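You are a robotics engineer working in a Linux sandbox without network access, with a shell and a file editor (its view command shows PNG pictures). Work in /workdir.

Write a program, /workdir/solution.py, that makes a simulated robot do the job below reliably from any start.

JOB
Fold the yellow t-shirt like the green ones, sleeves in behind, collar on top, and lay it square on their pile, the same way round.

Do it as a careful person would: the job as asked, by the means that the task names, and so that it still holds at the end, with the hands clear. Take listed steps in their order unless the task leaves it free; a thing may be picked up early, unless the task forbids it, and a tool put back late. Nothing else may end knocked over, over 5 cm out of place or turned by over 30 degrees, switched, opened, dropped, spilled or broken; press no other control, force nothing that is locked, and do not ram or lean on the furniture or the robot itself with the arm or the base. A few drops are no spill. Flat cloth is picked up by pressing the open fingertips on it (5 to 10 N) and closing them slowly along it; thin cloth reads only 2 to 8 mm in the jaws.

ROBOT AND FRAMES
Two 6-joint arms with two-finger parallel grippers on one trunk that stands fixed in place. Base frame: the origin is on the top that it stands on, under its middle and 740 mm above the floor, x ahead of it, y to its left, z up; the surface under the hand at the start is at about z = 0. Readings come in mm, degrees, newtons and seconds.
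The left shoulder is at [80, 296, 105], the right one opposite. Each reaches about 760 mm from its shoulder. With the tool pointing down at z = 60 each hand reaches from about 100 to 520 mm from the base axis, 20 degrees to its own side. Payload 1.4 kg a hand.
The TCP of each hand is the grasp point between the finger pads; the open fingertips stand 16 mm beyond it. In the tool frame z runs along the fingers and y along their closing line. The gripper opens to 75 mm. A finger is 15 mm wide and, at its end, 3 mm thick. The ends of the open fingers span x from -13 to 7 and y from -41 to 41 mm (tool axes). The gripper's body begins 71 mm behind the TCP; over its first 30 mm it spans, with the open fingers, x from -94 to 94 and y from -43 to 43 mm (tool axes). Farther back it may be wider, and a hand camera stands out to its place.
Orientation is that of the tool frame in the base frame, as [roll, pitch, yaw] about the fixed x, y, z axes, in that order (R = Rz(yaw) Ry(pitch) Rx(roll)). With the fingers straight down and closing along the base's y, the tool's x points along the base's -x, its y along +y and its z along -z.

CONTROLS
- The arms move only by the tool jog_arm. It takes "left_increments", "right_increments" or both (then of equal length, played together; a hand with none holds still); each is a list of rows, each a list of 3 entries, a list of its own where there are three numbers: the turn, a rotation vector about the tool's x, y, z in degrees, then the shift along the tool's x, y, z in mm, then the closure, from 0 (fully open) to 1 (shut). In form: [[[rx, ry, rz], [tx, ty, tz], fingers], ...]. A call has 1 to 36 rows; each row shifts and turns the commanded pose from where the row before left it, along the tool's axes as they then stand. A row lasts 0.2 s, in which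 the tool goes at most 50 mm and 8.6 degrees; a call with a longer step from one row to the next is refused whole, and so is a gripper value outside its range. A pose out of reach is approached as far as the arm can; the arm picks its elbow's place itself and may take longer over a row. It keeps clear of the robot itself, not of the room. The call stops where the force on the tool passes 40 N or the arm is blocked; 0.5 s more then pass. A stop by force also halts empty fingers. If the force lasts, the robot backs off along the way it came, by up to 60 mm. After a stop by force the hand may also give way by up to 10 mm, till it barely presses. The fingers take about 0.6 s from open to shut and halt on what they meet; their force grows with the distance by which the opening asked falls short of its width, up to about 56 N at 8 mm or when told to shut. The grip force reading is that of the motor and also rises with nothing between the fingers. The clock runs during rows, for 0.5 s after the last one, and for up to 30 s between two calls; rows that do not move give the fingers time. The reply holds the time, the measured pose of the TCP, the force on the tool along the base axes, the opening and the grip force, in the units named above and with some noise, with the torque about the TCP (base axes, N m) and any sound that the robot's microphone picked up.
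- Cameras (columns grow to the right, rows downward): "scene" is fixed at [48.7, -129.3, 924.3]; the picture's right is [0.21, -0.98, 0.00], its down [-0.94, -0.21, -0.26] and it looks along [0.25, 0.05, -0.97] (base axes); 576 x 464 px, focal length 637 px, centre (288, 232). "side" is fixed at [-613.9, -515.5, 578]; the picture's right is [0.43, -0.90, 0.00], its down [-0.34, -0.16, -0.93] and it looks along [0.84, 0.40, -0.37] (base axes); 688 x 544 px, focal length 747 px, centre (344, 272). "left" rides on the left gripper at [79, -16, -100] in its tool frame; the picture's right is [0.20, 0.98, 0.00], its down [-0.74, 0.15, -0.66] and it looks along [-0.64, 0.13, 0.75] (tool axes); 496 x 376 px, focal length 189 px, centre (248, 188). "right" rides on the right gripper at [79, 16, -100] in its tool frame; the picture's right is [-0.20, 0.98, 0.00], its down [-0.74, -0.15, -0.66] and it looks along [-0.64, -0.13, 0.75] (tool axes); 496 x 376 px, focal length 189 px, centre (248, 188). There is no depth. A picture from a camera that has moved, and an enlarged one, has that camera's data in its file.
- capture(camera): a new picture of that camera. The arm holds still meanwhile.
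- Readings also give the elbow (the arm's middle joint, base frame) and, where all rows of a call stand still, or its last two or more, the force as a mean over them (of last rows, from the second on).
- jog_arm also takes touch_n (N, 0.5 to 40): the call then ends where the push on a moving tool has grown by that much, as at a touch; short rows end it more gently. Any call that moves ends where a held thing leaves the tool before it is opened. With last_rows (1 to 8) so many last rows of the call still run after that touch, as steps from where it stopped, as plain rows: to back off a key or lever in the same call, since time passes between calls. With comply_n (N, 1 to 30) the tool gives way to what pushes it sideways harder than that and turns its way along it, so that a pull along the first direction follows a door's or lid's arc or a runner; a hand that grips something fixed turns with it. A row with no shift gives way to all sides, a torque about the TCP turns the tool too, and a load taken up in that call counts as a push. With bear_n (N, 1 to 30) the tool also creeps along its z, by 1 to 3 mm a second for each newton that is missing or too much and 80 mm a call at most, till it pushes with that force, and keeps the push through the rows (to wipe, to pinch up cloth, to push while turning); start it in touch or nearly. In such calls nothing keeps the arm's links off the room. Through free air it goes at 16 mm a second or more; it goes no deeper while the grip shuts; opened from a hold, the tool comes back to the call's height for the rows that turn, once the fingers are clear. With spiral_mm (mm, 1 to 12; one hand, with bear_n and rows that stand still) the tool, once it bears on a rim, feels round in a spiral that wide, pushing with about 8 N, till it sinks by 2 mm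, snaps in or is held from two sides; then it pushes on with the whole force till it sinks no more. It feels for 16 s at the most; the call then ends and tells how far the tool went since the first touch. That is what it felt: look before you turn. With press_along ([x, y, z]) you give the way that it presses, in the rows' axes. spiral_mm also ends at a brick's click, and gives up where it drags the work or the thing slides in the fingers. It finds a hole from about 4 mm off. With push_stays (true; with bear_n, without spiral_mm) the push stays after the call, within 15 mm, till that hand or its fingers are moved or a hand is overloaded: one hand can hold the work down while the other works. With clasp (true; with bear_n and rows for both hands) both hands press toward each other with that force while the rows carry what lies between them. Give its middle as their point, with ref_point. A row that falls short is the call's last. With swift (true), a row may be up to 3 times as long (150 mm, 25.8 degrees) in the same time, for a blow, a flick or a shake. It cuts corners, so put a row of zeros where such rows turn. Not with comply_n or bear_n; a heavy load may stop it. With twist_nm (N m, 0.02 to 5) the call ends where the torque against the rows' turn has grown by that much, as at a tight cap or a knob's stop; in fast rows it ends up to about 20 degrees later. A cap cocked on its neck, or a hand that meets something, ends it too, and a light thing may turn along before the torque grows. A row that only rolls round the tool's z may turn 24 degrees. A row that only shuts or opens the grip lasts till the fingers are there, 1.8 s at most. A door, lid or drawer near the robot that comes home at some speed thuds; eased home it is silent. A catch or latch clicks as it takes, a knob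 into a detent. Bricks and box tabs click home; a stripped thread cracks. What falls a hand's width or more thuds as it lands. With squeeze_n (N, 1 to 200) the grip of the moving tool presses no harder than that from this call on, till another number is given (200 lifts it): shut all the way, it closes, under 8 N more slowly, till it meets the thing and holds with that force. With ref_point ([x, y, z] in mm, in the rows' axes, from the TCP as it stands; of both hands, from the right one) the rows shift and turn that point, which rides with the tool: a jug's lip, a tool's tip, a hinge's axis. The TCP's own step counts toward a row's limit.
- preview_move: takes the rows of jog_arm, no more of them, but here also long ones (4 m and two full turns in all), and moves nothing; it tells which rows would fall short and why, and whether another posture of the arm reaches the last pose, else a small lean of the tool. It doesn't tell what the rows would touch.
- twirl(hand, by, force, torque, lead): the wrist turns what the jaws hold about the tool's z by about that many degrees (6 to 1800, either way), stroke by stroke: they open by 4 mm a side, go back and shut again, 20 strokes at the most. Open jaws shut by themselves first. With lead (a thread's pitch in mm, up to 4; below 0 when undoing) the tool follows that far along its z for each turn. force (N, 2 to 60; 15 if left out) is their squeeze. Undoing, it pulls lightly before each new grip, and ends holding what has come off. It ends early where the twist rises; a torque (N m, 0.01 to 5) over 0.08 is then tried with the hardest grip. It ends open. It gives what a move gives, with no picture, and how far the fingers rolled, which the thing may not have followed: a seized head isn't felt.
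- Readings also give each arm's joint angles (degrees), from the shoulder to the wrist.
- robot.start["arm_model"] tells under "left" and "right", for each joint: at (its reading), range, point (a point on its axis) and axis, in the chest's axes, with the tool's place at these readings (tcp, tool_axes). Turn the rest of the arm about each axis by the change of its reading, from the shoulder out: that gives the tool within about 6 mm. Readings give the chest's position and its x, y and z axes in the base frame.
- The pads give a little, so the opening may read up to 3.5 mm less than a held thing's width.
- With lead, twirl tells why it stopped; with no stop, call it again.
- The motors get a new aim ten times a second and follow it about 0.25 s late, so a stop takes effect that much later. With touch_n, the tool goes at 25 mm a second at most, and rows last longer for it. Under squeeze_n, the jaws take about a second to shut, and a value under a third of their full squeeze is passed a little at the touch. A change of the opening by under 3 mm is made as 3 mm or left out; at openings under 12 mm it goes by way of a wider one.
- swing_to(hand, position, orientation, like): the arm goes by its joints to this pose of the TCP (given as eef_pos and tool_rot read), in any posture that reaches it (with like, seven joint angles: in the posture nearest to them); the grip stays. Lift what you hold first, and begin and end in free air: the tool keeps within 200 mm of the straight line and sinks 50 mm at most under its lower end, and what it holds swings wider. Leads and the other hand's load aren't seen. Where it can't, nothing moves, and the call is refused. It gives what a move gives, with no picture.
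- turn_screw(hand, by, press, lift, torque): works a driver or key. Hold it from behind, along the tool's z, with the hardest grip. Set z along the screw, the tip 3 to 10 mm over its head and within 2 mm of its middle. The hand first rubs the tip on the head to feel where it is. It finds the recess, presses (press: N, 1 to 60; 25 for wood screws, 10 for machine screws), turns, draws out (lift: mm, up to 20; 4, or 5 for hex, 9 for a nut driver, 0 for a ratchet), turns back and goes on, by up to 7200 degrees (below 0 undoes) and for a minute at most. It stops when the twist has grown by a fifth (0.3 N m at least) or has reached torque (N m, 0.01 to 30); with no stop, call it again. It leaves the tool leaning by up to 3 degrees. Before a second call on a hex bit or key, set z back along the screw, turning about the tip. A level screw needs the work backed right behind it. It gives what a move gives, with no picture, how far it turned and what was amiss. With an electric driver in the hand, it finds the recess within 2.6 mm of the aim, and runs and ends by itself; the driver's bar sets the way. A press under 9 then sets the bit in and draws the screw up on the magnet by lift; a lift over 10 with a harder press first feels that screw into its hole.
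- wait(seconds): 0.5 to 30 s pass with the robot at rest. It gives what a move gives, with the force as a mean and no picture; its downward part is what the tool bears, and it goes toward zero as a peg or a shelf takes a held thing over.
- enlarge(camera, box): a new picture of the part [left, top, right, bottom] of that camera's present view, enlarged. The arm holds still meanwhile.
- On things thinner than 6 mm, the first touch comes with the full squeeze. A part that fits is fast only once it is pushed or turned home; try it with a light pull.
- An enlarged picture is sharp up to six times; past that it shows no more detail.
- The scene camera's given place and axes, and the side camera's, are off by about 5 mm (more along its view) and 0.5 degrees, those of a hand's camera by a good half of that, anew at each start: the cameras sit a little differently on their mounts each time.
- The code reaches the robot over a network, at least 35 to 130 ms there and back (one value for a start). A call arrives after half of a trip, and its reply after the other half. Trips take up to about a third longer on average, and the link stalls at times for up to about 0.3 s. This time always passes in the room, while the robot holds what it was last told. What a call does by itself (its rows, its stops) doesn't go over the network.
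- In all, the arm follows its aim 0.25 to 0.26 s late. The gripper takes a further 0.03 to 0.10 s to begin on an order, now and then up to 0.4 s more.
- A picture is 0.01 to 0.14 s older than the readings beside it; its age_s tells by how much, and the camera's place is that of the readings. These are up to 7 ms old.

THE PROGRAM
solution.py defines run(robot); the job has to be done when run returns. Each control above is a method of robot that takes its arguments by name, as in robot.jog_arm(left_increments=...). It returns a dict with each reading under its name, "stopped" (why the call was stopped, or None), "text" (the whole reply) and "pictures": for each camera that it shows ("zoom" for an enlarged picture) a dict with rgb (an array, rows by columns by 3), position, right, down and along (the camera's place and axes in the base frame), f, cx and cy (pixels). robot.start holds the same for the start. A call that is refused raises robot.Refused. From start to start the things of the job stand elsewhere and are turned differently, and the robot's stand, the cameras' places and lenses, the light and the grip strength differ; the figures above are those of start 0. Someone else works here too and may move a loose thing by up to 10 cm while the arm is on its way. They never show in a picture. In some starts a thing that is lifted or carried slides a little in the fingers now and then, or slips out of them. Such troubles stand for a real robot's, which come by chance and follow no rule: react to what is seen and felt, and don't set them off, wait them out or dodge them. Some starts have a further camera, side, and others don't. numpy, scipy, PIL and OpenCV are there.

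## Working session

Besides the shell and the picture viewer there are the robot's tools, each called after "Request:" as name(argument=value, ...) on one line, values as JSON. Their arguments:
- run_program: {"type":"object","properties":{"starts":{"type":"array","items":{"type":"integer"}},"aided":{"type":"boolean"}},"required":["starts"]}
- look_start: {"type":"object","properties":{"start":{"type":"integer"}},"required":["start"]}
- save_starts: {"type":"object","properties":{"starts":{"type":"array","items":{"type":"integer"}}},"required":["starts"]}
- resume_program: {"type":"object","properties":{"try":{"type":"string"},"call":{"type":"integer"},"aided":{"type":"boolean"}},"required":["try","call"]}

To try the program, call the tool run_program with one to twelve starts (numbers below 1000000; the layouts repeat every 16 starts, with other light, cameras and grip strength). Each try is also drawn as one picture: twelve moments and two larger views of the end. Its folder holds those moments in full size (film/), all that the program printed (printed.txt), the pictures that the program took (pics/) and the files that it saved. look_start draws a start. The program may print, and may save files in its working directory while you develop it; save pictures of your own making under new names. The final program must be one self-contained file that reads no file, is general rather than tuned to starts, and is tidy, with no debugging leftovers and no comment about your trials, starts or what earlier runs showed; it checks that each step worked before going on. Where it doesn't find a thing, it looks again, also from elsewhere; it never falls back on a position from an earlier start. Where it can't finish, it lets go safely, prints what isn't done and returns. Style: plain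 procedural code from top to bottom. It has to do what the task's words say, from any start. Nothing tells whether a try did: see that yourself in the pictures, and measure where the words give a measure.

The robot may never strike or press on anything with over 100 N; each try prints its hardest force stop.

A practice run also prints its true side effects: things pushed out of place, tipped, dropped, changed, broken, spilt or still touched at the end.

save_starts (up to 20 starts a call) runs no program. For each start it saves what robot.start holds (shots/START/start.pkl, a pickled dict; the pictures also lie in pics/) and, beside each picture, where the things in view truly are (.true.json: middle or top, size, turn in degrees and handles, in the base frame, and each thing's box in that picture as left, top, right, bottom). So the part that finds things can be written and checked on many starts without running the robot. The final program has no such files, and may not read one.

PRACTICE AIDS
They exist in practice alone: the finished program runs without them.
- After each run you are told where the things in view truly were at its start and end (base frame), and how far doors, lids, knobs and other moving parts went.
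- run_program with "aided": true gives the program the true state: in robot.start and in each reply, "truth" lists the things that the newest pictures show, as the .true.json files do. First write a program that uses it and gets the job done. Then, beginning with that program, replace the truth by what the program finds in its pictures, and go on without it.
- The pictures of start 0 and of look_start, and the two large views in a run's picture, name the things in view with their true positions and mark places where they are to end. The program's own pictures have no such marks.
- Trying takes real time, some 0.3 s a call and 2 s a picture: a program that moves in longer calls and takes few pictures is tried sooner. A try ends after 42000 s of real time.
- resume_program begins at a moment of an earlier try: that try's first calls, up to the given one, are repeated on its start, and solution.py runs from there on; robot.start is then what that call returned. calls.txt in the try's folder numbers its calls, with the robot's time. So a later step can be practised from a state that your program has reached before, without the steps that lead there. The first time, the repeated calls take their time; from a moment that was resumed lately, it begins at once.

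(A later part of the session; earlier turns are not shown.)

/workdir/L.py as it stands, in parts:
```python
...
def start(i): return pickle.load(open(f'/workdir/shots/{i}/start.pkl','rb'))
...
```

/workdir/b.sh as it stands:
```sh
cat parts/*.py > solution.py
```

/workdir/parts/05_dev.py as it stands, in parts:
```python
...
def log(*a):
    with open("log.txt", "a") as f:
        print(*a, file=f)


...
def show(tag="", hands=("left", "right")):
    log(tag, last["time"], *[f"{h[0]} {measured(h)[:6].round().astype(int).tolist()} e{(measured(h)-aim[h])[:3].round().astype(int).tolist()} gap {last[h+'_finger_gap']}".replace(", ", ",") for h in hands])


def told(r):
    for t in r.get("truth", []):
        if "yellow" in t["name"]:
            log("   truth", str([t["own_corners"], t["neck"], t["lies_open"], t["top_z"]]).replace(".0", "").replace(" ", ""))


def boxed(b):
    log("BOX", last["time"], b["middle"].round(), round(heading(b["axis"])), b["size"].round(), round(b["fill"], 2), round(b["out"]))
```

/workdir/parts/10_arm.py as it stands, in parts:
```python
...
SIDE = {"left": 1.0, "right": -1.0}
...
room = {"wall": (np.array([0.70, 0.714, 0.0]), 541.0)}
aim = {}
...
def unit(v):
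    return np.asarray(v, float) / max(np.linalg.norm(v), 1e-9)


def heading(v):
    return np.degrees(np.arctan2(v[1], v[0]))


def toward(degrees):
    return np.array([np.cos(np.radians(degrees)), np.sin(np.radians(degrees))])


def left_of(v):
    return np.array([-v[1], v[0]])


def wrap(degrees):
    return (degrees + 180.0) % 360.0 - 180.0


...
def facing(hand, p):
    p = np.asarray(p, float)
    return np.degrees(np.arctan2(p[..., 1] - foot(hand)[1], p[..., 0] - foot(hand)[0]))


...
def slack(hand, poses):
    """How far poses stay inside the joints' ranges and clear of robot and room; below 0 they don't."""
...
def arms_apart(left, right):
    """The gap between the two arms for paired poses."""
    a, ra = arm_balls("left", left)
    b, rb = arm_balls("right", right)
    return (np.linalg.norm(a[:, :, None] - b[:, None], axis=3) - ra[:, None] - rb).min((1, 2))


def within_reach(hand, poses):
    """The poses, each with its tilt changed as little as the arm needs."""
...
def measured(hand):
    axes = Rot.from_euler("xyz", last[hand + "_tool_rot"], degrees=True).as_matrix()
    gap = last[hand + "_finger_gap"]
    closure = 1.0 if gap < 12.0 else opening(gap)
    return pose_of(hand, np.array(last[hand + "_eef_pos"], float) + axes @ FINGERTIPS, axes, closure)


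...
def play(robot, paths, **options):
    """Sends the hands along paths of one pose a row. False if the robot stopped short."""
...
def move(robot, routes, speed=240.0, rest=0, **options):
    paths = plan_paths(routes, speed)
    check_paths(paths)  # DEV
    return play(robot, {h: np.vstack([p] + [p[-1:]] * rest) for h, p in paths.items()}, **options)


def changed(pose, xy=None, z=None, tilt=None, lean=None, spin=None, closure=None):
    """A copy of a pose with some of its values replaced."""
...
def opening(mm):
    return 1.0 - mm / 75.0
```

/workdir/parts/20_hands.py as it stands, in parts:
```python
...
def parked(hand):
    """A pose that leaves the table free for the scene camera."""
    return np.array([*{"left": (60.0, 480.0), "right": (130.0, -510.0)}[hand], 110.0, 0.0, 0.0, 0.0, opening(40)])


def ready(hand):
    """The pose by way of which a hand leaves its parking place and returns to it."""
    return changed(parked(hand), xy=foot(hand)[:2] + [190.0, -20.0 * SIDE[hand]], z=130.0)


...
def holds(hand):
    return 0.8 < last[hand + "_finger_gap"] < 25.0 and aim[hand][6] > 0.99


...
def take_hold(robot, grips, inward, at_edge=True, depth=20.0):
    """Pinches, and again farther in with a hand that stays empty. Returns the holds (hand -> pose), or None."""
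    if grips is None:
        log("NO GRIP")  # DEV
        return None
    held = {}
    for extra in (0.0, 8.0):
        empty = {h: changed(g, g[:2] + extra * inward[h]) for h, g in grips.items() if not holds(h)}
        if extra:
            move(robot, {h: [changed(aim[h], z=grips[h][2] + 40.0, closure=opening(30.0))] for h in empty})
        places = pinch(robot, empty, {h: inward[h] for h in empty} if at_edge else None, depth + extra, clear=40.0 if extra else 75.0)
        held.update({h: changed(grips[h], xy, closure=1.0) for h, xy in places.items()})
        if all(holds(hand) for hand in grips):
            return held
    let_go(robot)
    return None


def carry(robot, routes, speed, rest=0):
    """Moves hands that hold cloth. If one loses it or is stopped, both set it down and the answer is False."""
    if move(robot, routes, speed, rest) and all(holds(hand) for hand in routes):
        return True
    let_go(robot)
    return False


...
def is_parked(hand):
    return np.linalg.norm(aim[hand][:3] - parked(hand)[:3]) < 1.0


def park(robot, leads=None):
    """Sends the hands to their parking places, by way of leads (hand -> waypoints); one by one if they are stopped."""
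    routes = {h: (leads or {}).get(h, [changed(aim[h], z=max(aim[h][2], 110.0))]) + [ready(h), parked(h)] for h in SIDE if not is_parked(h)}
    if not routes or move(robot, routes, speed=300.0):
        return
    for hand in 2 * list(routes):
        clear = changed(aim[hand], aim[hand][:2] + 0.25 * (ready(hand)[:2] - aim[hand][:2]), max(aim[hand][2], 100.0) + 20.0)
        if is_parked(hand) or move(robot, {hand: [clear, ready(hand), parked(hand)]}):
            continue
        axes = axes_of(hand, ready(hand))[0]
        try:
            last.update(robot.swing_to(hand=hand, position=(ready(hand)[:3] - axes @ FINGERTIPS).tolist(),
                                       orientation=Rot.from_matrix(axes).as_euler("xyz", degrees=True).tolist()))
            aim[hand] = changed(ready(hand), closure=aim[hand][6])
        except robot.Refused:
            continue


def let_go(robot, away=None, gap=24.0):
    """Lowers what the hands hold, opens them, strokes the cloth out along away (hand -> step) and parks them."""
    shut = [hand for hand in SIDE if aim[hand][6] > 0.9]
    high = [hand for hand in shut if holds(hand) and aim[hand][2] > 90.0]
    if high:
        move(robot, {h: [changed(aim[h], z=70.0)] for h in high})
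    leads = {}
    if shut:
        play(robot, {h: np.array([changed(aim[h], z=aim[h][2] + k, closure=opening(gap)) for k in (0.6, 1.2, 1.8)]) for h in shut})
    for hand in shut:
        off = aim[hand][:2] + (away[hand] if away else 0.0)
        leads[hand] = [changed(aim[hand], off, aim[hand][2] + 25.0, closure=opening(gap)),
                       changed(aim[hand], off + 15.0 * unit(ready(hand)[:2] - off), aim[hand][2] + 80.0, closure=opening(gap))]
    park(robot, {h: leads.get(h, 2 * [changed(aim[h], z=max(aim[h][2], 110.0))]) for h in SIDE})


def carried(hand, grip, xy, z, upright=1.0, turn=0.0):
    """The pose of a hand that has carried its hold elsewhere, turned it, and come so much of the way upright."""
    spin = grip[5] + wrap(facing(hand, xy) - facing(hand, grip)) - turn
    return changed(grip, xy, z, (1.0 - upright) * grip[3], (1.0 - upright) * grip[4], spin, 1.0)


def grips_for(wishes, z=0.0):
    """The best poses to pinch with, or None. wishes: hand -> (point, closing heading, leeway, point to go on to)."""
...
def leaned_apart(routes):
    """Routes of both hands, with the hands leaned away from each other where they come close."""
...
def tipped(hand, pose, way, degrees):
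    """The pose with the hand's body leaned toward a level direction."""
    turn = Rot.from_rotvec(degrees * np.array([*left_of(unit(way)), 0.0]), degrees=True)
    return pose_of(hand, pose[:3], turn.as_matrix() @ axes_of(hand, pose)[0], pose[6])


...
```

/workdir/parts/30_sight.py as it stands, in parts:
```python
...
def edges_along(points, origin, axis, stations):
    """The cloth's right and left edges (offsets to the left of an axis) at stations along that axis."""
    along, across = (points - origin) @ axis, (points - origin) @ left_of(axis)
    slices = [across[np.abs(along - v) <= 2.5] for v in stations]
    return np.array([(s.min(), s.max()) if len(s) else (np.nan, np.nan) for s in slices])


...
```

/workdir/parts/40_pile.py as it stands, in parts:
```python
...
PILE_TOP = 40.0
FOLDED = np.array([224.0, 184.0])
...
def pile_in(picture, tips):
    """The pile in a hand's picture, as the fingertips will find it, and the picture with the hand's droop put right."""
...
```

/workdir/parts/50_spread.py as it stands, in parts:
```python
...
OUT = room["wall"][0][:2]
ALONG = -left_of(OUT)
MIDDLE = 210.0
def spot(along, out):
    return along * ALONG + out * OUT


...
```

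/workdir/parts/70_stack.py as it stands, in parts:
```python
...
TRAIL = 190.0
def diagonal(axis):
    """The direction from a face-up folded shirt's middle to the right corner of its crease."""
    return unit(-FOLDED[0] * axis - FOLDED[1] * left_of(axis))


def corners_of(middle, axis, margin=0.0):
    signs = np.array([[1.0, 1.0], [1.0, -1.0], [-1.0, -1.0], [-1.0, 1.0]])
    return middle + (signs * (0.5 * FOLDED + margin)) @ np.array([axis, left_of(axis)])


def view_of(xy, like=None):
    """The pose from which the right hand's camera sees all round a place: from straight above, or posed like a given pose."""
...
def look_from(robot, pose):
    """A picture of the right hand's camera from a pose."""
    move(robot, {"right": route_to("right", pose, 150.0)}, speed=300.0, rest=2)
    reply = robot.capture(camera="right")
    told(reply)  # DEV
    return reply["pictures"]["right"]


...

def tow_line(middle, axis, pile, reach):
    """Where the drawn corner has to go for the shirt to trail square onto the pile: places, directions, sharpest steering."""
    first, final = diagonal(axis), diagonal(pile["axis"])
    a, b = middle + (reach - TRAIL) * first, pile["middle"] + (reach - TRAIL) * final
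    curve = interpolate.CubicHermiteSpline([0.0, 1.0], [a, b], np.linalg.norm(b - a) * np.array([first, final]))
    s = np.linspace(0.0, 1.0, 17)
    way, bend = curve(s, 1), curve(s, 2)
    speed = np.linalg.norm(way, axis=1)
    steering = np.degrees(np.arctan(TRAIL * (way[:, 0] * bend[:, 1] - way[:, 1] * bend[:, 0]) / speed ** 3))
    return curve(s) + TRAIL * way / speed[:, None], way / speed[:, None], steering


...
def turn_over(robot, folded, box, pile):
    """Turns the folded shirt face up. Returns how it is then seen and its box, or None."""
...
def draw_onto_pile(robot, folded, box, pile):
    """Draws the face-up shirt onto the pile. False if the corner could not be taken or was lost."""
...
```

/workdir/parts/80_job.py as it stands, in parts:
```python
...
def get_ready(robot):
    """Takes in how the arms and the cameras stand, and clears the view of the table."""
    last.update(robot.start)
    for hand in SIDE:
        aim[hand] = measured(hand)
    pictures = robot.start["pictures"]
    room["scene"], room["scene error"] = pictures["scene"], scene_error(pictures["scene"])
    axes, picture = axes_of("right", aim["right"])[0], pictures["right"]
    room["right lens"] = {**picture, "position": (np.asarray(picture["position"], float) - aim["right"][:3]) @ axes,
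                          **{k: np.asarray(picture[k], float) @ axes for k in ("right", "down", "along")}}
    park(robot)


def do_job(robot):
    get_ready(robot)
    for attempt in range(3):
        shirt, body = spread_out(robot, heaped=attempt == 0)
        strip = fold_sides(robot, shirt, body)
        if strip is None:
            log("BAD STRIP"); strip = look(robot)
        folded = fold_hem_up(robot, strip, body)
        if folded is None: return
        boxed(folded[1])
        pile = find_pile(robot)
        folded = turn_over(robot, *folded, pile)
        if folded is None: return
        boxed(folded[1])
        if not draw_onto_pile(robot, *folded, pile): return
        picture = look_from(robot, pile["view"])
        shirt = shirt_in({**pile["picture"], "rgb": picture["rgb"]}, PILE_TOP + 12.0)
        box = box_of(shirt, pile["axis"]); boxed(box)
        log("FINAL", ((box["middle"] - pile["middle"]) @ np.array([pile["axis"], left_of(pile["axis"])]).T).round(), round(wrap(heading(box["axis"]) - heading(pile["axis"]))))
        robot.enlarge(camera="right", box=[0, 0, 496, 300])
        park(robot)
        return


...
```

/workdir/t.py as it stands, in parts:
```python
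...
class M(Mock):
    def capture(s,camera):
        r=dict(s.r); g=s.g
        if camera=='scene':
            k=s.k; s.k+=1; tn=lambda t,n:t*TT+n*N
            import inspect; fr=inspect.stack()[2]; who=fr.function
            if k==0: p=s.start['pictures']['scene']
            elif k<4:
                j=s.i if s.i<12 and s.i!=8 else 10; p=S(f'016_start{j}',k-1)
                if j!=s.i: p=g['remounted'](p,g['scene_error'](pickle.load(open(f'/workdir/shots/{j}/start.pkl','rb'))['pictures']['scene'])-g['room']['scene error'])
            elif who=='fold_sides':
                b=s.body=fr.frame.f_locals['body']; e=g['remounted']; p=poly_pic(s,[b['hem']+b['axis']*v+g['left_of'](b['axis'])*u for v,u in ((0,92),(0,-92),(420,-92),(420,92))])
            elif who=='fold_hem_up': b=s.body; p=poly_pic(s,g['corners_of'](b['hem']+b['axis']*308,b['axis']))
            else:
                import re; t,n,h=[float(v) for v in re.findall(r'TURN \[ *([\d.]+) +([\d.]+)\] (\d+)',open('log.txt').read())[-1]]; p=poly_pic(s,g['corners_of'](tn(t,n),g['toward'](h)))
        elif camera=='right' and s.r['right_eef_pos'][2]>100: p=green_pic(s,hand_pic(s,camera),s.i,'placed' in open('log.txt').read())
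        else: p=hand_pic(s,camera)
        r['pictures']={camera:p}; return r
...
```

```bash
cd /workdir && python - <<'E'
s=open('parts/70_stack.py').read()
a=s.index('def tow_line(')
s=s[:a]+'''def seen_near(robot, pile):
    """The pile as the right hand finds it when it is posed as it will be in laying the shirt down."""
    corner = pile["middle"] + 125.0 * diagonal(pile["axis"])
    like = np.array([*corner, PILE_TOP + 20.0, 10.0, 0.0, 90.0 - wrap(heading(pile["axis"]) - facing("right", corner)), 1.0])
    near = pile_in(look_from(robot, view_of(pile["middle"], like)), measured("right")[:3])
    if near:  # DEV
        log("NEAR", aim["right"].round(), near["x"].round(1), round(near["whole"], 2), round(near["misfit"], 1))  # DEV
    if near is None or near["whole"] < 0.7 or near["misfit"] > 6.0:
        return pile
    return {"middle": near["middle"], "axis": unit(near["axis"] + pile["axis"])}


def tow_line(middle, axis, pile, grip):
    """Where the drawn corner has to go for the shirt to trail square onto the pile: places, directions, steering angles.

    grip tells how far that corner is held behind the shirt's middle and to the right of it."""
    first, final = (unit(-grip[0] * way - grip[1] * left_of(way)) for way in (axis, pile["axis"]))
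    behind = TRAIL - np.linalg.norm(grip)
    a, b = middle - behind * first, pile["middle"] - behind * final
    curve = interpolate.CubicHermiteSpline([0.0, 1.0], [a, b], np.linalg.norm(b - a) * np.array([first, final]))
    s = np.linspace(0.0, 1.0, 17)
    way, bend = curve(s, 1), curve(s, 2)
    speed = np.linalg.norm(way, axis=1)
    steering = np.degrees(np.arctan(TRAIL * (way[:, 0] * bend[:, 1] - way[:, 1] * bend[:, 0]) / speed ** 3))
    return curve(s) + TRAIL * way / speed[:, None], way / speed[:, None], steering


def turning_routes(held, box, middle, axis, grip):
    """Routes that hang the folded shirt by its crease, and routes that then lay it face up with this middle and axis."""
    length, half = grip[0] + 0.5 * box["size"][0], 0.5 * np.linalg.norm(held["left"][:2] - held["right"][:2])
    turn = wrap(heading(axis) - heading(-box["axis"]))
    hang, lay = {}, {}
    for hand, hold in held.items():
        end = middle - grip[0] * axis + (2.0 * half * (hand == "left") - grip[1]) * left_of(axis)
        hang[hand] = [carried(hand, hold, hold[:2] + back * box["axis"], z, upright)
                      for back, z, upright in ((0.0, 20.0, 0.0), (50.0, 140.0, 0.6), (70.0, length + 45.0, 1.0))]
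        hang[hand].append(carried(hand, hold, end + (length + 20.0) * axis, length + 50.0, turn=turn))
        lowest = 20.0 if hand == "left" else PILE_TOP + 22.0
        lay[hand] = [tipped(hand, carried(hand, hold, end + share * (length + 15.0) * axis, max(20.0 + share * length, lowest), turn=turn), -axis, tip)
                     for share, tip in ((1.0, 0.0), (0.5, 12.0), (0.2, 20.0), (0.0, 25.0))]
    return leaned_apart(hang), leaned_apart(lay)


def best_turning(held, box, pile, grip):
    """Where to lay the shirt face up so that it is best in line with the pile: middle, axis and the routes."""
    ranked = []
    for along, out, turn in np.stack(np.meshgrid(np.arange(180.0, 511.0, 30.0), np.arange(170.0, 391.0, 20.0), np.arange(-32.0, 33.0, 8.0)), -1).reshape(-1, 3):
        middle, axis = spot(along, out), toward(heading(OUT) + turn)
        corners = corners_of(middle, axis)
        apart = np.abs((corners - pile["middle"]) @ np.array([pile["axis"], left_of(pile["axis"])]).T) - 0.5 * FOLDED
        if (corners @ OUT).max() < room["wall"][1] - 45.0 and (apart.max(1) > [60.0, 30.0, -35.0, 50.0]).all():
            steering = np.abs(tow_line(middle, axis, pile, grip)[2])
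            ranked.append((steering.max() + steering[10:].mean() + 0.15 * abs(turn) + 0.03 * np.linalg.norm(middle - spot(MIDDLE + 60.0, 280.0)), middle, axis))
    for _, middle, axis in sorted(ranked, key=lambda r: r[0]):
        turn = wrap(heading(axis) - heading(-box["axis"]))
        ends = {h: within_reach(h, [carried(h, held[h], middle + k * axis + 70.0 * s * left_of(axis), z, turn=turn)
                                    for k, z in ((-100.0, 20.0), (135.0, 265.0))]) for h, s in SIDE.items()}
        if min(slack(h, ends[h]).min() for h in SIDE) < 0.0 or arms_apart(ends["left"], ends["right"]).min() < -70.0:
            continue
        routes = turning_routes(held, box, middle, axis, grip)
        poses = {h: np.array(routes[0][h][2:] + routes[1][h]) for h in SIDE}
        if min(slack(h, poses[h]).min() for h in SIDE) >= 0.0 and arms_apart(poses["left"], poses["right"]).min() >= 10.0:
            log("TURN", (middle @ np.array([ALONG, OUT]).T).round(), round(heading(axis)), tow_line(middle, axis, pile, grip)[2][::4].round(), [poses[h][k].round() for k in (1, -1) for h in SIDE])  # DEV
            return middle, axis, routes
    return spot(MIDDLE, 280.0), OUT, turning_routes(held, box, spot(MIDDLE, 280.0), OUT, grip)


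def towing_route(hold, middle, axis, pile, grip):
    """Waypoints that draw the held corner up over the pile's edge and down at its place."""
    places, ways, _ = tow_line(middle, axis, pile, grip)
    gone = np.concatenate([[0.0], np.cumsum(np.linalg.norm(np.diff(places, axis=0), axis=1))])
    heights = PILE_TOP + np.minimum(np.minimum(22.0 + 0.6 * gone, 50.0), 18.0 + 0.4 * (gone[-1] - gone))
    route = []
    for xy, z, way in zip(places[1:], heights[1:], ways[1:]):
        turn = wrap(heading(way) - heading(ways[0]))
        route.append(tipped("right", carried("right", hold, xy, z, turn=turn + wrap(heading(axis) - heading(OUT))), -toward(heading(axis) + turn), 25.0))
    return [changed(pose, spin=np.clip(pose[5], -105.0, 105.0)) for pose in route]


def turn_onto_pile(robot, folded, box, pile):
    """Turns the folded shirt face up and draws it onto the pile. False if it was not taken or was lost on the way."""
    across = left_of(box["axis"])
    wishes = {}
    for hand, side in SIDE.items():
        offset = -side * (0.5 * box["size"][1] - 20.0)
        station = np.nanmedian(edges_along(folded["points"], box["middle"], -across, -offset + np.array([-6.0, 0.0, 6.0]))[:, 0])
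        wishes[hand] = (box["middle"] + offset * across + (station + 24.0) * box["axis"], heading(box["axis"]), 15.0,
                        spot(MIDDLE, 380.0) if hand == "left" else pile["middle"])
    held = take_hold(robot, grips_for(wishes), {hand: box["axis"] for hand in SIDE}, depth=24.0)
    if held is None:
        return False
    grip = 0.5 * box["size"] - [10.0, 20.0]
    middle, axis, (hang, lay) = best_turning(held, box, pile, grip)
    if not (carry(robot, hang, 170.0, rest=3) and carry(robot, lay, 160.0)):
        return False
    show("  turned")  # DEV
    let_go(robot, {"left": -18.0 * axis}, gap=22.0, hands=["left"])
    told(robot.capture(camera="scene"))  # DEV
    if not carry(robot, {"right": towing_route(held["right"], middle, axis, pile, grip)}, 120.0):
        return False
    show("  placed", ["right"])  # DEV
    robot.capture(camera="right")  # DEV
    let_go(robot, {"right": 18.0 * diagonal(pile["axis"])}, gap=22.0, hands=["right"], stay=True)
    return True
'''
s=s.replace('''def corners_of(middle, axis, margin=0.0):''','''def corners_of(middle, axis):
    """A face-up folded shirt's corners: at the collar left and right, at the crease right and left."""''').replace("(signs * (0.5 * FOLDED + margin))","(0.5 * signs * FOLDED)")
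s=s.replace("turn=turn + wrap(heading(axis) - heading(OUT)))","turn=turn + turned)").replace("def towing_route(hold, middle, axis, pile, grip):","def towing_route(hold, turned, middle, axis, pile, grip):").replace('towing_route(held["right"], middle','towing_route(held["right"], wrap(heading(axis) - heading(-box["axis"])), middle')
open('parts/70_stack.py','w').write(s)

s=open('parts/20_hands.py').read()
a=s.index('def park('); b=s.index("    if not routes or move(robot, routes, speed=300.0):")
s=s[:a]+'''def park(robot, leads):
    """Sends hands to their parking places by way of leads (hand -> waypoints); one by one if they are stopped."""
    routes = {h: lead + [ready(h), parked(h)] for h, lead in leads.items() if not is_parked(h)}
'''+s[b:]
a=s.index('def let_go('); b=s.index('def carried(')
s=s[:a]+'''def let_go(robot, away=None, gap=24.0, hands=tuple(SIDE), stay=False):
    """Lowers what the hands hold, opens them, strokes the cloth out along away (hand -> step) and parks them."""
    shut = [hand for hand in hands if aim[hand][6] > 0.9]
    high = [hand for hand in shut if holds(hand) and aim[hand][2] > 90.0]
    if high:
        move(robot, {h: [changed(aim[h], z=70.0)] for h in high})
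    if shut:
        play(robot, {h: np.array([changed(aim[h], z=aim[h][2] + k, closure=opening(gap)) for k in (0.6, 1.2, 1.8)]) for h in shut})
    leads = {h: 2 * [changed(aim[h], z=max(aim[h][2], 110.0))] for h in hands}
    for hand in shut:
        off = aim[hand][:2] + (away[hand] if away else 0.0)
        leads[hand] = [changed(aim[hand], off, aim[hand][2] + 25.0, closure=opening(gap)),
                       changed(aim[hand], off + 15.0 * unit(ready(hand)[:2] - off), aim[hand][2] + 80.0, closure=opening(gap))]
    if stay:
        move(robot, leads, speed=300.0)
    else:
        park(robot, leads)


'''+s[b:]
open('parts/20_hands.py','w').write(s)

s=open('parts/80_job.py').read()
s=s.replace("    park(robot)\n\n\ndef do_job","    let_go(robot)\n\n\ndef do_job")
s=s.replace('''        folded = turn_over(robot, *folded, pile)
        if folded is None: return
        boxed(folded[1])
        if not draw_onto_pile(robot, *folded, pile): return
''','''        if not turn_onto_pile(robot, *folded, seen_near(robot, pile)): return
''').replace("        park(robot)\n        return","        let_go(robot)\n        return")
open('parts/80_job.py','w').write(s)
s=open('t.py').read()
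a=s.index("                import re; t,n,h"); b=s.index("        elif camera=='right' and")
s=s[:a]+"                p=s.start['pictures']['scene']\n"+s[b:]
open('t.py','w').write(s)
E
sh b.sh; python t.py 'TURN,REACH,ARMS,NO GRIP,UNFIN,placed,FINAL' 0 1 2 3 4 5 6 7 8 9 10 11 12 13 14 15 | sed 's/array//g; s/  */ /g; s/\.,/,/g; s/\. / /g; s/, 1\.\]//g; s/[][(),]//g' | cut -c1-170
```

```text
== 0 T 125.8 cpu 3.7
TURN 510 290. 30  1 1 -0 -1 -2. 646 -23 263 69 0 32  717 -147 263 66 0 73  443 -138 20 30 2
 placed 118.6 r 396-51358132231 e000 gap 2
FINAL -5 2. 0
== 1 T 131.0 cpu 4.0
REACH right -9.7 97 45 -9 4 10 40 1.
TURN 210 230. 62 2 2 2 2 2. 310 168 264 28 -0 1 437 99 264 45 10 75 199 -38 20 -6 28 -44
 placed 123.2 r 423-616581024-19 e000 gap 2
FINAL -2 2. -1
== 2 T 126.2 cpu 3.6
TURN 510 350. 30 2 2 2 2 3. 688 21 264 75 0 37  759 -105 264 78 0 76 485 -95 20 31 19 18 
 placed 119.0 r 454-48358142135 e000 gap 2
FINAL -7 2. 1
== 3 T 131.2 cpu 3.7
TURN 510 370. 46 -14 -13 -13 -13 -14. 664 52 265 69 0 22 767 -49 265 90 0 64  500 -115 20 36 25.
 placed 124.0 r 378-52858152038 e000 gap 2
FINAL -5 2. 1
== 4 T 126.4 cpu 3.5
TURN 510 330. 30 -1 -1 -1 -1 -1. 674 6 263 72 0 35  745 -119 263 75 0 75  471 -109 20 30 2
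 placed 119.2 r 417-47958152037 e000 gap 2
FINAL -6 1. 1
== 5 T 125.4 cpu 3.4
TURN 510 350. 38  -9 -12 -15 -18 -21. 670 30 264 69 0 29 758 -83 264 81 0 70  484 -112 20 33 24.
 placed 118.2 r 400-42158211556 e000 gap 2
FINAL -7 -1. -1
== 6 T 127.4 cpu 3.5
TURN 300 230. 78 2 1 1 1 0. 333 98 263 29 6 -23 474 67 263 48 12 53  283 -129 20 4 23 -55 
 placed 120.0 r 580-494582825-11 e000 gap 2
FINAL -3 5. 1
== 7 T 129.4 cpu 3.8
TURN 210 290. 62 -1 -1 -0 0 1. 352 210 263 29 -1 12 479 141 263 53 5 75 241 5 20 -1 29 -33 
 placed 121.8 r 421-55658625-7 e000 gap 2
FINAL -3 3. 0
== 8 T 126.2 cpu 3.6
TURN 450 330. 38 -1 -0 0 1 1. 613 58 264 57 0 29 701 -56 264 69 0 73 428 -85 20 23 23 6 
 placed 119.0 r 440-44558132133 e000 gap 2
FINAL -7 0. 0
== 9 T 128.2 cpu 3.6
TURN 510 370. 46  10 -2 -14 -26 -35. 664 52 265 69 0 22 767 -49 265 90 0 64  500 -115 20 35 25.
 placed 121.0 r 457-47958181846 e000 gap 2
FINAL -8 1. -1
== 10 T 126.8 cpu 3.6
TURN 270 310. 62 1 1 1 1 2. 409 183 264 29 -1 10 536 114 264 58 5 69 298 -23 20 2 29 -28
 placed 119.4 r 492-5105812250 e000 gap 2
FINAL -5 2. -1
== 11 T 132.2 cpu 4.0
TURN 330 310. 54 3 3 2 1 0. 473 139 263 33 0 15 589 53 263 60 0 70 334 -48 20 7 28 -17
 placed 124.8 r 478-5675815250 e000 gap 2
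FINAL -3 3. -1
== 12 T 125.8 cpu 3.8
TURN 420 350. 46 -0 -0 -0 -0 -0. 586 101 264 51 0 24 689 -0 264 72 0 70 422 -67 20 20 25 -1 
 placed 118.6 r 474-46558102325 e000 gap 2
FINAL -7 2. 0
== 13 T 130.4 cpu 3.9
TURN 360 370. 46 2 1 1 1 1. 557 157 264 45 0 28 660 56 264 72 0 75 393 -10 20 21 24 1
 placed 122.6 r 439-652582025-2 e000 gap 2
FINAL -3 3. -1
== 14 T 126.2 cpu 3.7
TURN 510 370. 46 -21 -18 -16 -15 -14. 664 52 264 69 0 22 767 -49 264 90 0 64  500 -115 20 36 25.
 placed 119.0 r 370-47458181748 e000 gap 2
FINAL -6 1. 0
== 15 T 126.2 cpu 3.6
TURN 360 350. 54 -1 -2 -2 -2 -2. 522 147 264 39 0 18 638 61 264 69 0 68 384 -41 20 15 28 -11 
 placed 119.0 r 470-4895872417 e000 gap 2
FINAL -6 2. 1
```

```bash
cd /workdir && sh b.sh && wc -l parts/*.py solution.py && cat parts/05_dev.py parts/10_arm.py
```

```text
    33 parts/05_dev.py
   239 parts/10_arm.py
   221 parts/20_hands.py
   162 parts/30_sight.py
    68 parts/40_pile.py
   150 parts/50_spread.py
    77 parts/60_fold.py
   166 parts/70_stack.py
    45 parts/80_job.py
  1161 solution.py
  2322 total
CAP = 290.0
import numpy as np; np.set_printoptions(suppress=True, linewidth=250)
def log(*a):
    with open("log.txt", "a") as f:
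        print(*a, file=f)


def check_paths(paths):
    if last["time"] > CAP and not room.get("capped"):
        room["capped"] = True
        raise Unfinished("time cap")
    for h, p in paths.items():
        s = slack(h, p)
        if s.min() < -2.5: log("REACH", h, s.min().round(1), p[s.argmin()].round())
    both = [paths.get(h, aim[h][None]) for h in SIDE]
    n = max(len(b) for b in both)
    g = arms_apart(*[b[np.minimum(np.arange(n), len(b) - 1)] for b in both])
    if g.min() < 0: log("ARMS", g.min().round())


def show(tag="", hands=("left", "right")):
    log(tag, last["time"], *[f"{h[0]} {measured(h)[:6].round().astype(int).tolist()} e{(measured(h)-aim[h])[:3].round().astype(int).tolist()} gap {last[h+'_finger_gap']}".replace(", ", ",") for h in hands])


def told(r):
    for t in r.get("truth", []):
        if "yellow" in t["name"]:
            log("   truth", str([t["own_corners"], t["neck"], t["lies_open"], t["top_z"]]).replace(".0", "").replace(" ", ""))


def boxed(b):
    log("BOX", last["time"], b["middle"].round(), round(heading(b["axis"])), b["size"].round(), round(b["fill"], 2), round(b["out"]))

import cv2
import numpy as np
from scipy import interpolate, ndimage, optimize, spatial
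from scipy.spatial.transform import Rotation as Rot

# ---------------------------------------------------------------- the arms
# A hand's pose is [x, y, z, tilt, lean, spin, closure]: the fingertips stand at x, y, z; the fingers
# tilt from straight down away from the arm's base, lean sideways, and spin about themselves.

SIDE = {"left": 1.0, "right": -1.0}
OTHER = {"left": "right", "right": "left"}
DOWN = np.diag([-1.0, 1.0, -1.0])
UPPER_ARM, FOREARM, FOREARM_BEND = 264.0, 252.2, 13.76
WRIST, HAND, HAND_OFFSET = 74.0, 165.7, 44.5
FINGERTIPS = np.array([-3.0, 0.0, 16.0])
JOINT_LOW = np.array([-135.0, -83.0, 7.0, -84.0, 8.0, -113.0])
JOINT_HIGH = np.array([135.0, 113.0, 169.0, 84.0, 172.0, 113.0])
MAST = np.array([[0.0, 0.0, 0.0], [0.0, 0.0, 70.0], [-200.0, 0.0, 750.0]])
UP = np.array([0.0, 0.0, 1.0])

room = {"wall": (np.array([0.70, 0.714, 0.0]), 541.0)}
aim = {}
last = {}


class Unfinished(Exception):
    """The job cannot go on; the message tells why."""


def unit(v):
    return np.asarray(v, float) / max(np.linalg.norm(v), 1e-9)


def heading(v):
    return np.degrees(np.arctan2(v[1], v[0]))


def toward(degrees):
    return np.array([np.cos(np.radians(degrees)), np.sin(np.radians(degrees))])


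def left_of(v):
    return np.array([-v[1], v[0]])


def wrap(degrees):
    return (degrees + 180.0) % 360.0 - 180.0


def foot(hand):
    return np.array([60.0, 300.0 * SIDE[hand], 0.0])


def facing(hand, p):
    p = np.asarray(p, float)
    return np.degrees(np.arctan2(p[..., 1] - foot(hand)[1], p[..., 0] - foot(hand)[0]))


def axes_of(hand, poses):
    """Tool axes (n, 3, 3) of poses (n, 7)."""
    poses = np.atleast_2d(poses)
    wrist = Rot.from_euler("YXZ", poses[:, 3:6] * [-1, 1, -1], degrees=True)
    return (Rot.from_euler("z", facing(hand, poses)[:, None], degrees=True) * wrist).as_matrix() @ DOWN


def pose_of(hand, p, axes, closure):
    """The pose with the fingertips at p and these tool axes; or one pose for each of many axes."""
    turned = Rot.from_euler("z", -facing(hand, p), degrees=True) * Rot.from_matrix(axes @ DOWN)
    poses = np.zeros(np.shape(axes)[:-2] + (7,))
    poses[..., :3], poses[..., 3:6], poses[..., 6] = p, turned.as_euler("YXZ", degrees=True) * [-1, 1, -1], closure
    return poses


def posture(hand, poses):
    """Joint angles and the places of the arm's parts for poses (n, 7)."""
    poses = np.atleast_2d(poses)
    R = axes_of(hand, poses)
    p = poses[:, :3] - R @ FINGERTIPS
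    x, z = R[:, :, 0], R[:, :, 2]
    root = foot(hand) + 105.0 * UP
    w = p - HAND_OFFSET * x - HAND * z - root
    yaw = np.arctan2(w[:, 1], w[:, 0])
    out = np.stack([np.cos(yaw), np.sin(yaw), 0 * yaw], 1)
    pitch = np.arctan2((z * out).sum(1), z[:, 2]) % (2 * np.pi)
    r = (w * out).sum(1) - 20.0 - WRIST * np.sin(pitch)
    h = w[:, 2] - WRIST * np.cos(pitch)
    cosine = (r * r + h * h - UPPER_ARM ** 2 - FOREARM ** 2) / (2 * UPPER_ARM * FOREARM)
    bend = np.arccos(np.clip(cosine, -1, 1))
    shoulder = np.arctan2(r, h) - np.arctan2(FOREARM * np.sin(bend), UPPER_ARM + FOREARM * np.cos(bend))
    elbow = bend + np.radians(FOREARM_BEND)
    x0 = np.cos(pitch)[:, None] * out - np.sin(pitch)[:, None] * UP
    roll = np.arctan2((x * np.cross(z, x0)).sum(1), (x * x0).sum(1))
    swing = np.arccos(np.clip((z * np.cross(UP, out)).sum(1), -1, 1))
    angles = np.degrees(np.stack([yaw, shoulder, elbow, pitch - shoulder - elbow, swing, roll], 1))
    parts = {
        "shoulder": root + 20.0 * out,
        "elbow": root + (20.0 + UPPER_ARM * np.sin(shoulder))[:, None] * out + UPPER_ARM * np.cos(shoulder)[:, None] * UP,
        "wrist": root + (20.0 + r)[:, None] * out + h[:, None] * UP,
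        "cuff": root + w,
        "body": p + R @ np.array([-44.0, 0.0, -90.0]),
        "camera": p + R @ np.array([79.0, -16.0 * SIDE[hand], -100.0]),
        "motor": root + w - 50.0 * x0,
        "tip": poses[:, :3],
    }
    return angles, 200.0 * (0.96 - cosine), parts


def segment_distance(p, a, b):
    d = b - a
    s = np.clip(((p - a) * d).sum(-1) / (d * d).sum(-1), 0, 1)
    return np.linalg.norm(p - a - s[..., None] * d, axis=-1)


def slack(hand, poses):
    """How far poses stay inside the joints' ranges and clear of robot and room; below 0 they don't."""
    angles, stretch, parts = posture(hand, poses)
    normal, wall = room["wall"]
    gaps = [segment_distance(parts["camera"], parts["shoulder"], parts["elbow"]) - 62.0,
            np.linalg.norm(parts["camera"] - parts["shoulder"], axis=1) - 85.0,
            parts["camera"][:, 2] - 32.0, parts["body"][:, 2] - 48.0]
    for name, radius in (("tip", 22.0), ("camera", 28.0), ("body", 62.0), ("cuff", 50.0), ("motor", 45.0), ("wrist", 55.0)):
        at = parts[name]
        gaps += [wall - 10.0 - radius - at @ normal,
                 segment_distance(at, foot(hand), foot(hand) + 105.0 * UP) - 45.0 - radius,
                 segment_distance(at, MAST[0], MAST[1]) - 55.0 - radius,
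                 segment_distance(at, MAST[1], MAST[2]) - 28.0 - radius]
    in_range = np.minimum(angles - JOINT_LOW, JOINT_HIGH - angles).min(1)
    return np.minimum(np.minimum(in_range, stretch), np.min(gaps, axis=0) / 2.0)


def arm_balls(hand, poses):
    """The arm as a chain of balls: middles (n, m, 3) and radii (m)."""
    parts = posture(hand, poses)[2]
    balls = [(parts["camera"], 26.0), (parts["body"], 60.0), (parts["cuff"], 48.0), (parts["motor"], 42.0), (parts["tip"], 14.0),
             (0.5 * (parts["tip"] + parts["body"]), 38.0)]
    for a, b in (("shoulder", "elbow"), ("elbow", "wrist")):
        balls += [(parts[a] + s * (parts[b] - parts[a]) + 20.0 * UP, 48.0) for s in (0.25, 0.5, 0.75, 1.0)]
    return np.stack([b[0] for b in balls], 1), np.array([b[1] for b in balls])


def arms_apart(left, right):
    """The gap between the two arms for paired poses."""
    a, ra = arm_balls("left", left)
    b, rb = arm_balls("right", right)
    return (np.linalg.norm(a[:, :, None] - b[:, None], axis=3) - ra[:, None] - rb).min((1, 2))


def within_reach(hand, poses):
    """The poses, each with its tilt changed as little as the arm needs."""
    poses = np.array(np.atleast_2d(poses), float)
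    changes = np.array(sorted(np.arange(-60.0, 121.0, 3.0), key=abs))
    tried = np.repeat(poses[:, None], len(changes), 1)
    tried[:, :, 3] += changes
    room_left = slack(hand, tried.reshape(-1, 7)).reshape(len(poses), -1)
    return tried[np.arange(len(poses)), np.argmax(np.minimum(room_left, 0.0), axis=1)]


def plan_paths(routes, speed, start=None):
    """One pose a row for each hand, through its waypoints; the hands pass their waypoints together."""
    count = max(len(r) for r in routes.values())
    points = {h: np.array([(start or aim)[h]] + [r[min(i, len(r) - 1)] for i in range(count)], float)
              for h, r in routes.items()}
    spans = np.max([np.abs(np.diff(w, axis=0) * [1, 1, 1, 3, 3, 3, 60]).max(1) for w in points.values()], axis=0)
    marks = np.concatenate([[0.0]] + [i + np.linspace(0, 1, int(s / 12.0) + 2)[1:] for i, s in enumerate(spans)])
    fine, cost = {}, np.full(len(marks) - 1, 1e-4)
    for hand, w in points.items():
        path = within_reach(hand, np.stack([np.interp(marks, np.arange(count + 1), c) for c in w.T], 1))
        path[1:-1, 3] = ndimage.uniform_filter1d(path[:, 3], 3, mode="nearest")[1:-1]
        path[0] = w[0]
        R = Rot.from_matrix(axes_of(hand, path))
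        turn = np.degrees((R[:-1].inv() * R[1:]).magnitude())
        shift = np.linalg.norm(np.diff(path[:, :3] - R.apply(FINGERTIPS), axis=0), axis=1)
        cost = np.max([cost, shift / (0.2 * speed), turn / (8.0 if speed <= 245 else 16.0), np.abs(np.diff(path[:, 6])) / 0.34], axis=0)
        fine[hand] = path
    clock = np.concatenate([[0.0], np.cumsum(cost)])
    ticks = np.linspace(0, clock[-1], int(np.ceil(clock[-1] - 1e-6)) + 1)[1:]
    return {h: np.stack([np.interp(ticks, clock, c) for c in path.T], 1) for h, path in fine.items()}


def measured(hand):
    axes = Rot.from_euler("xyz", last[hand + "_tool_rot"], degrees=True).as_matrix()
    gap = last[hand + "_finger_gap"]
    closure = 1.0 if gap < 12.0 else opening(gap)
    return pose_of(hand, np.array(last[hand + "_eef_pos"], float) + axes @ FINGERTIPS, axes, closure)


def anchor(robot, hand):
    """Makes the commanded pose known again: the hand is sent to where it stands."""
    aim[hand] = measured(hand)
    try:
        last.update(robot.swing_to(hand=hand, position=last[hand + "_eef_pos"], orientation=last[hand + "_tool_rot"]))
    except robot.Refused as e:
        log("ANCHOR", e)  # DEV
        pass


def play(robot, paths, **options):
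    """Sends the hands along paths of one pose a row. False if the robot stopped short."""
    count = max(len(p) for p in paths.values())
    paths = {h: np.asarray(p)[np.minimum(np.arange(count), len(p) - 1)] for h, p in paths.items()}
    for first in range(0, count, 36):
        rows, swift = {}, False
        for hand, path in paths.items():
            poses = np.vstack([aim[hand], path[first:first + 36]])
            R = Rot.from_matrix(axes_of(hand, poses))
            turns = (R[:-1].inv() * R[1:]).as_rotvec(degrees=True)
            shifts = R[:-1].inv().apply(np.diff(poses[:, :3] - R.apply(FINGERTIPS), axis=0))
            swift |= bool(np.linalg.norm(turns, axis=1).max() > 8.55 or np.linalg.norm(shifts, axis=1).max() > 49.5)
            rows[hand + "_increments"] = [[t.tolist(), s.tolist(), float(np.clip(c, 0, 1))]
                                          for t, s, c in zip(turns, shifts, poses[1:, 6])]
        reply = robot.jog_arm(**rows, **options, **({"swift": True} if swift else {}))
        last.update(reply)
        for hand, path in paths.items():
            aim[hand] = np.array(path[first:first + 36][-1])
        if reply["stopped"] or any("out of reach" in key for key in reply):
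            log("STOP", reply["stopped"], [str(v)[:90] for k, v in reply.items() if "out of reach" in k], [(measured(h)[:3].round().tolist(), last[h + "_force"]) for h in paths])  # DEV
            for hand in paths:
                anchor(robot, hand)
            return False
    return True


def move(robot, routes, speed=240.0, rest=0, **options):
    paths = plan_paths(routes, speed)
    check_paths(paths)  # DEV
    return play(robot, {h: np.vstack([p] + [p[-1:]] * rest) for h, p in paths.items()}, **options)


def changed(pose, xy=None, z=None, tilt=None, lean=None, spin=None, closure=None):
    """A copy of a pose with some of its values replaced."""
    pose = np.array(pose, float)
    for where, value in ((slice(0, 2), xy), (2, z), (3, tilt), (4, lean), (5, spin), (6, closure)):
        if value is not None:
            pose[where] = value
    return pose


def opening(mm):
    return 1.0 - mm / 75.0
```

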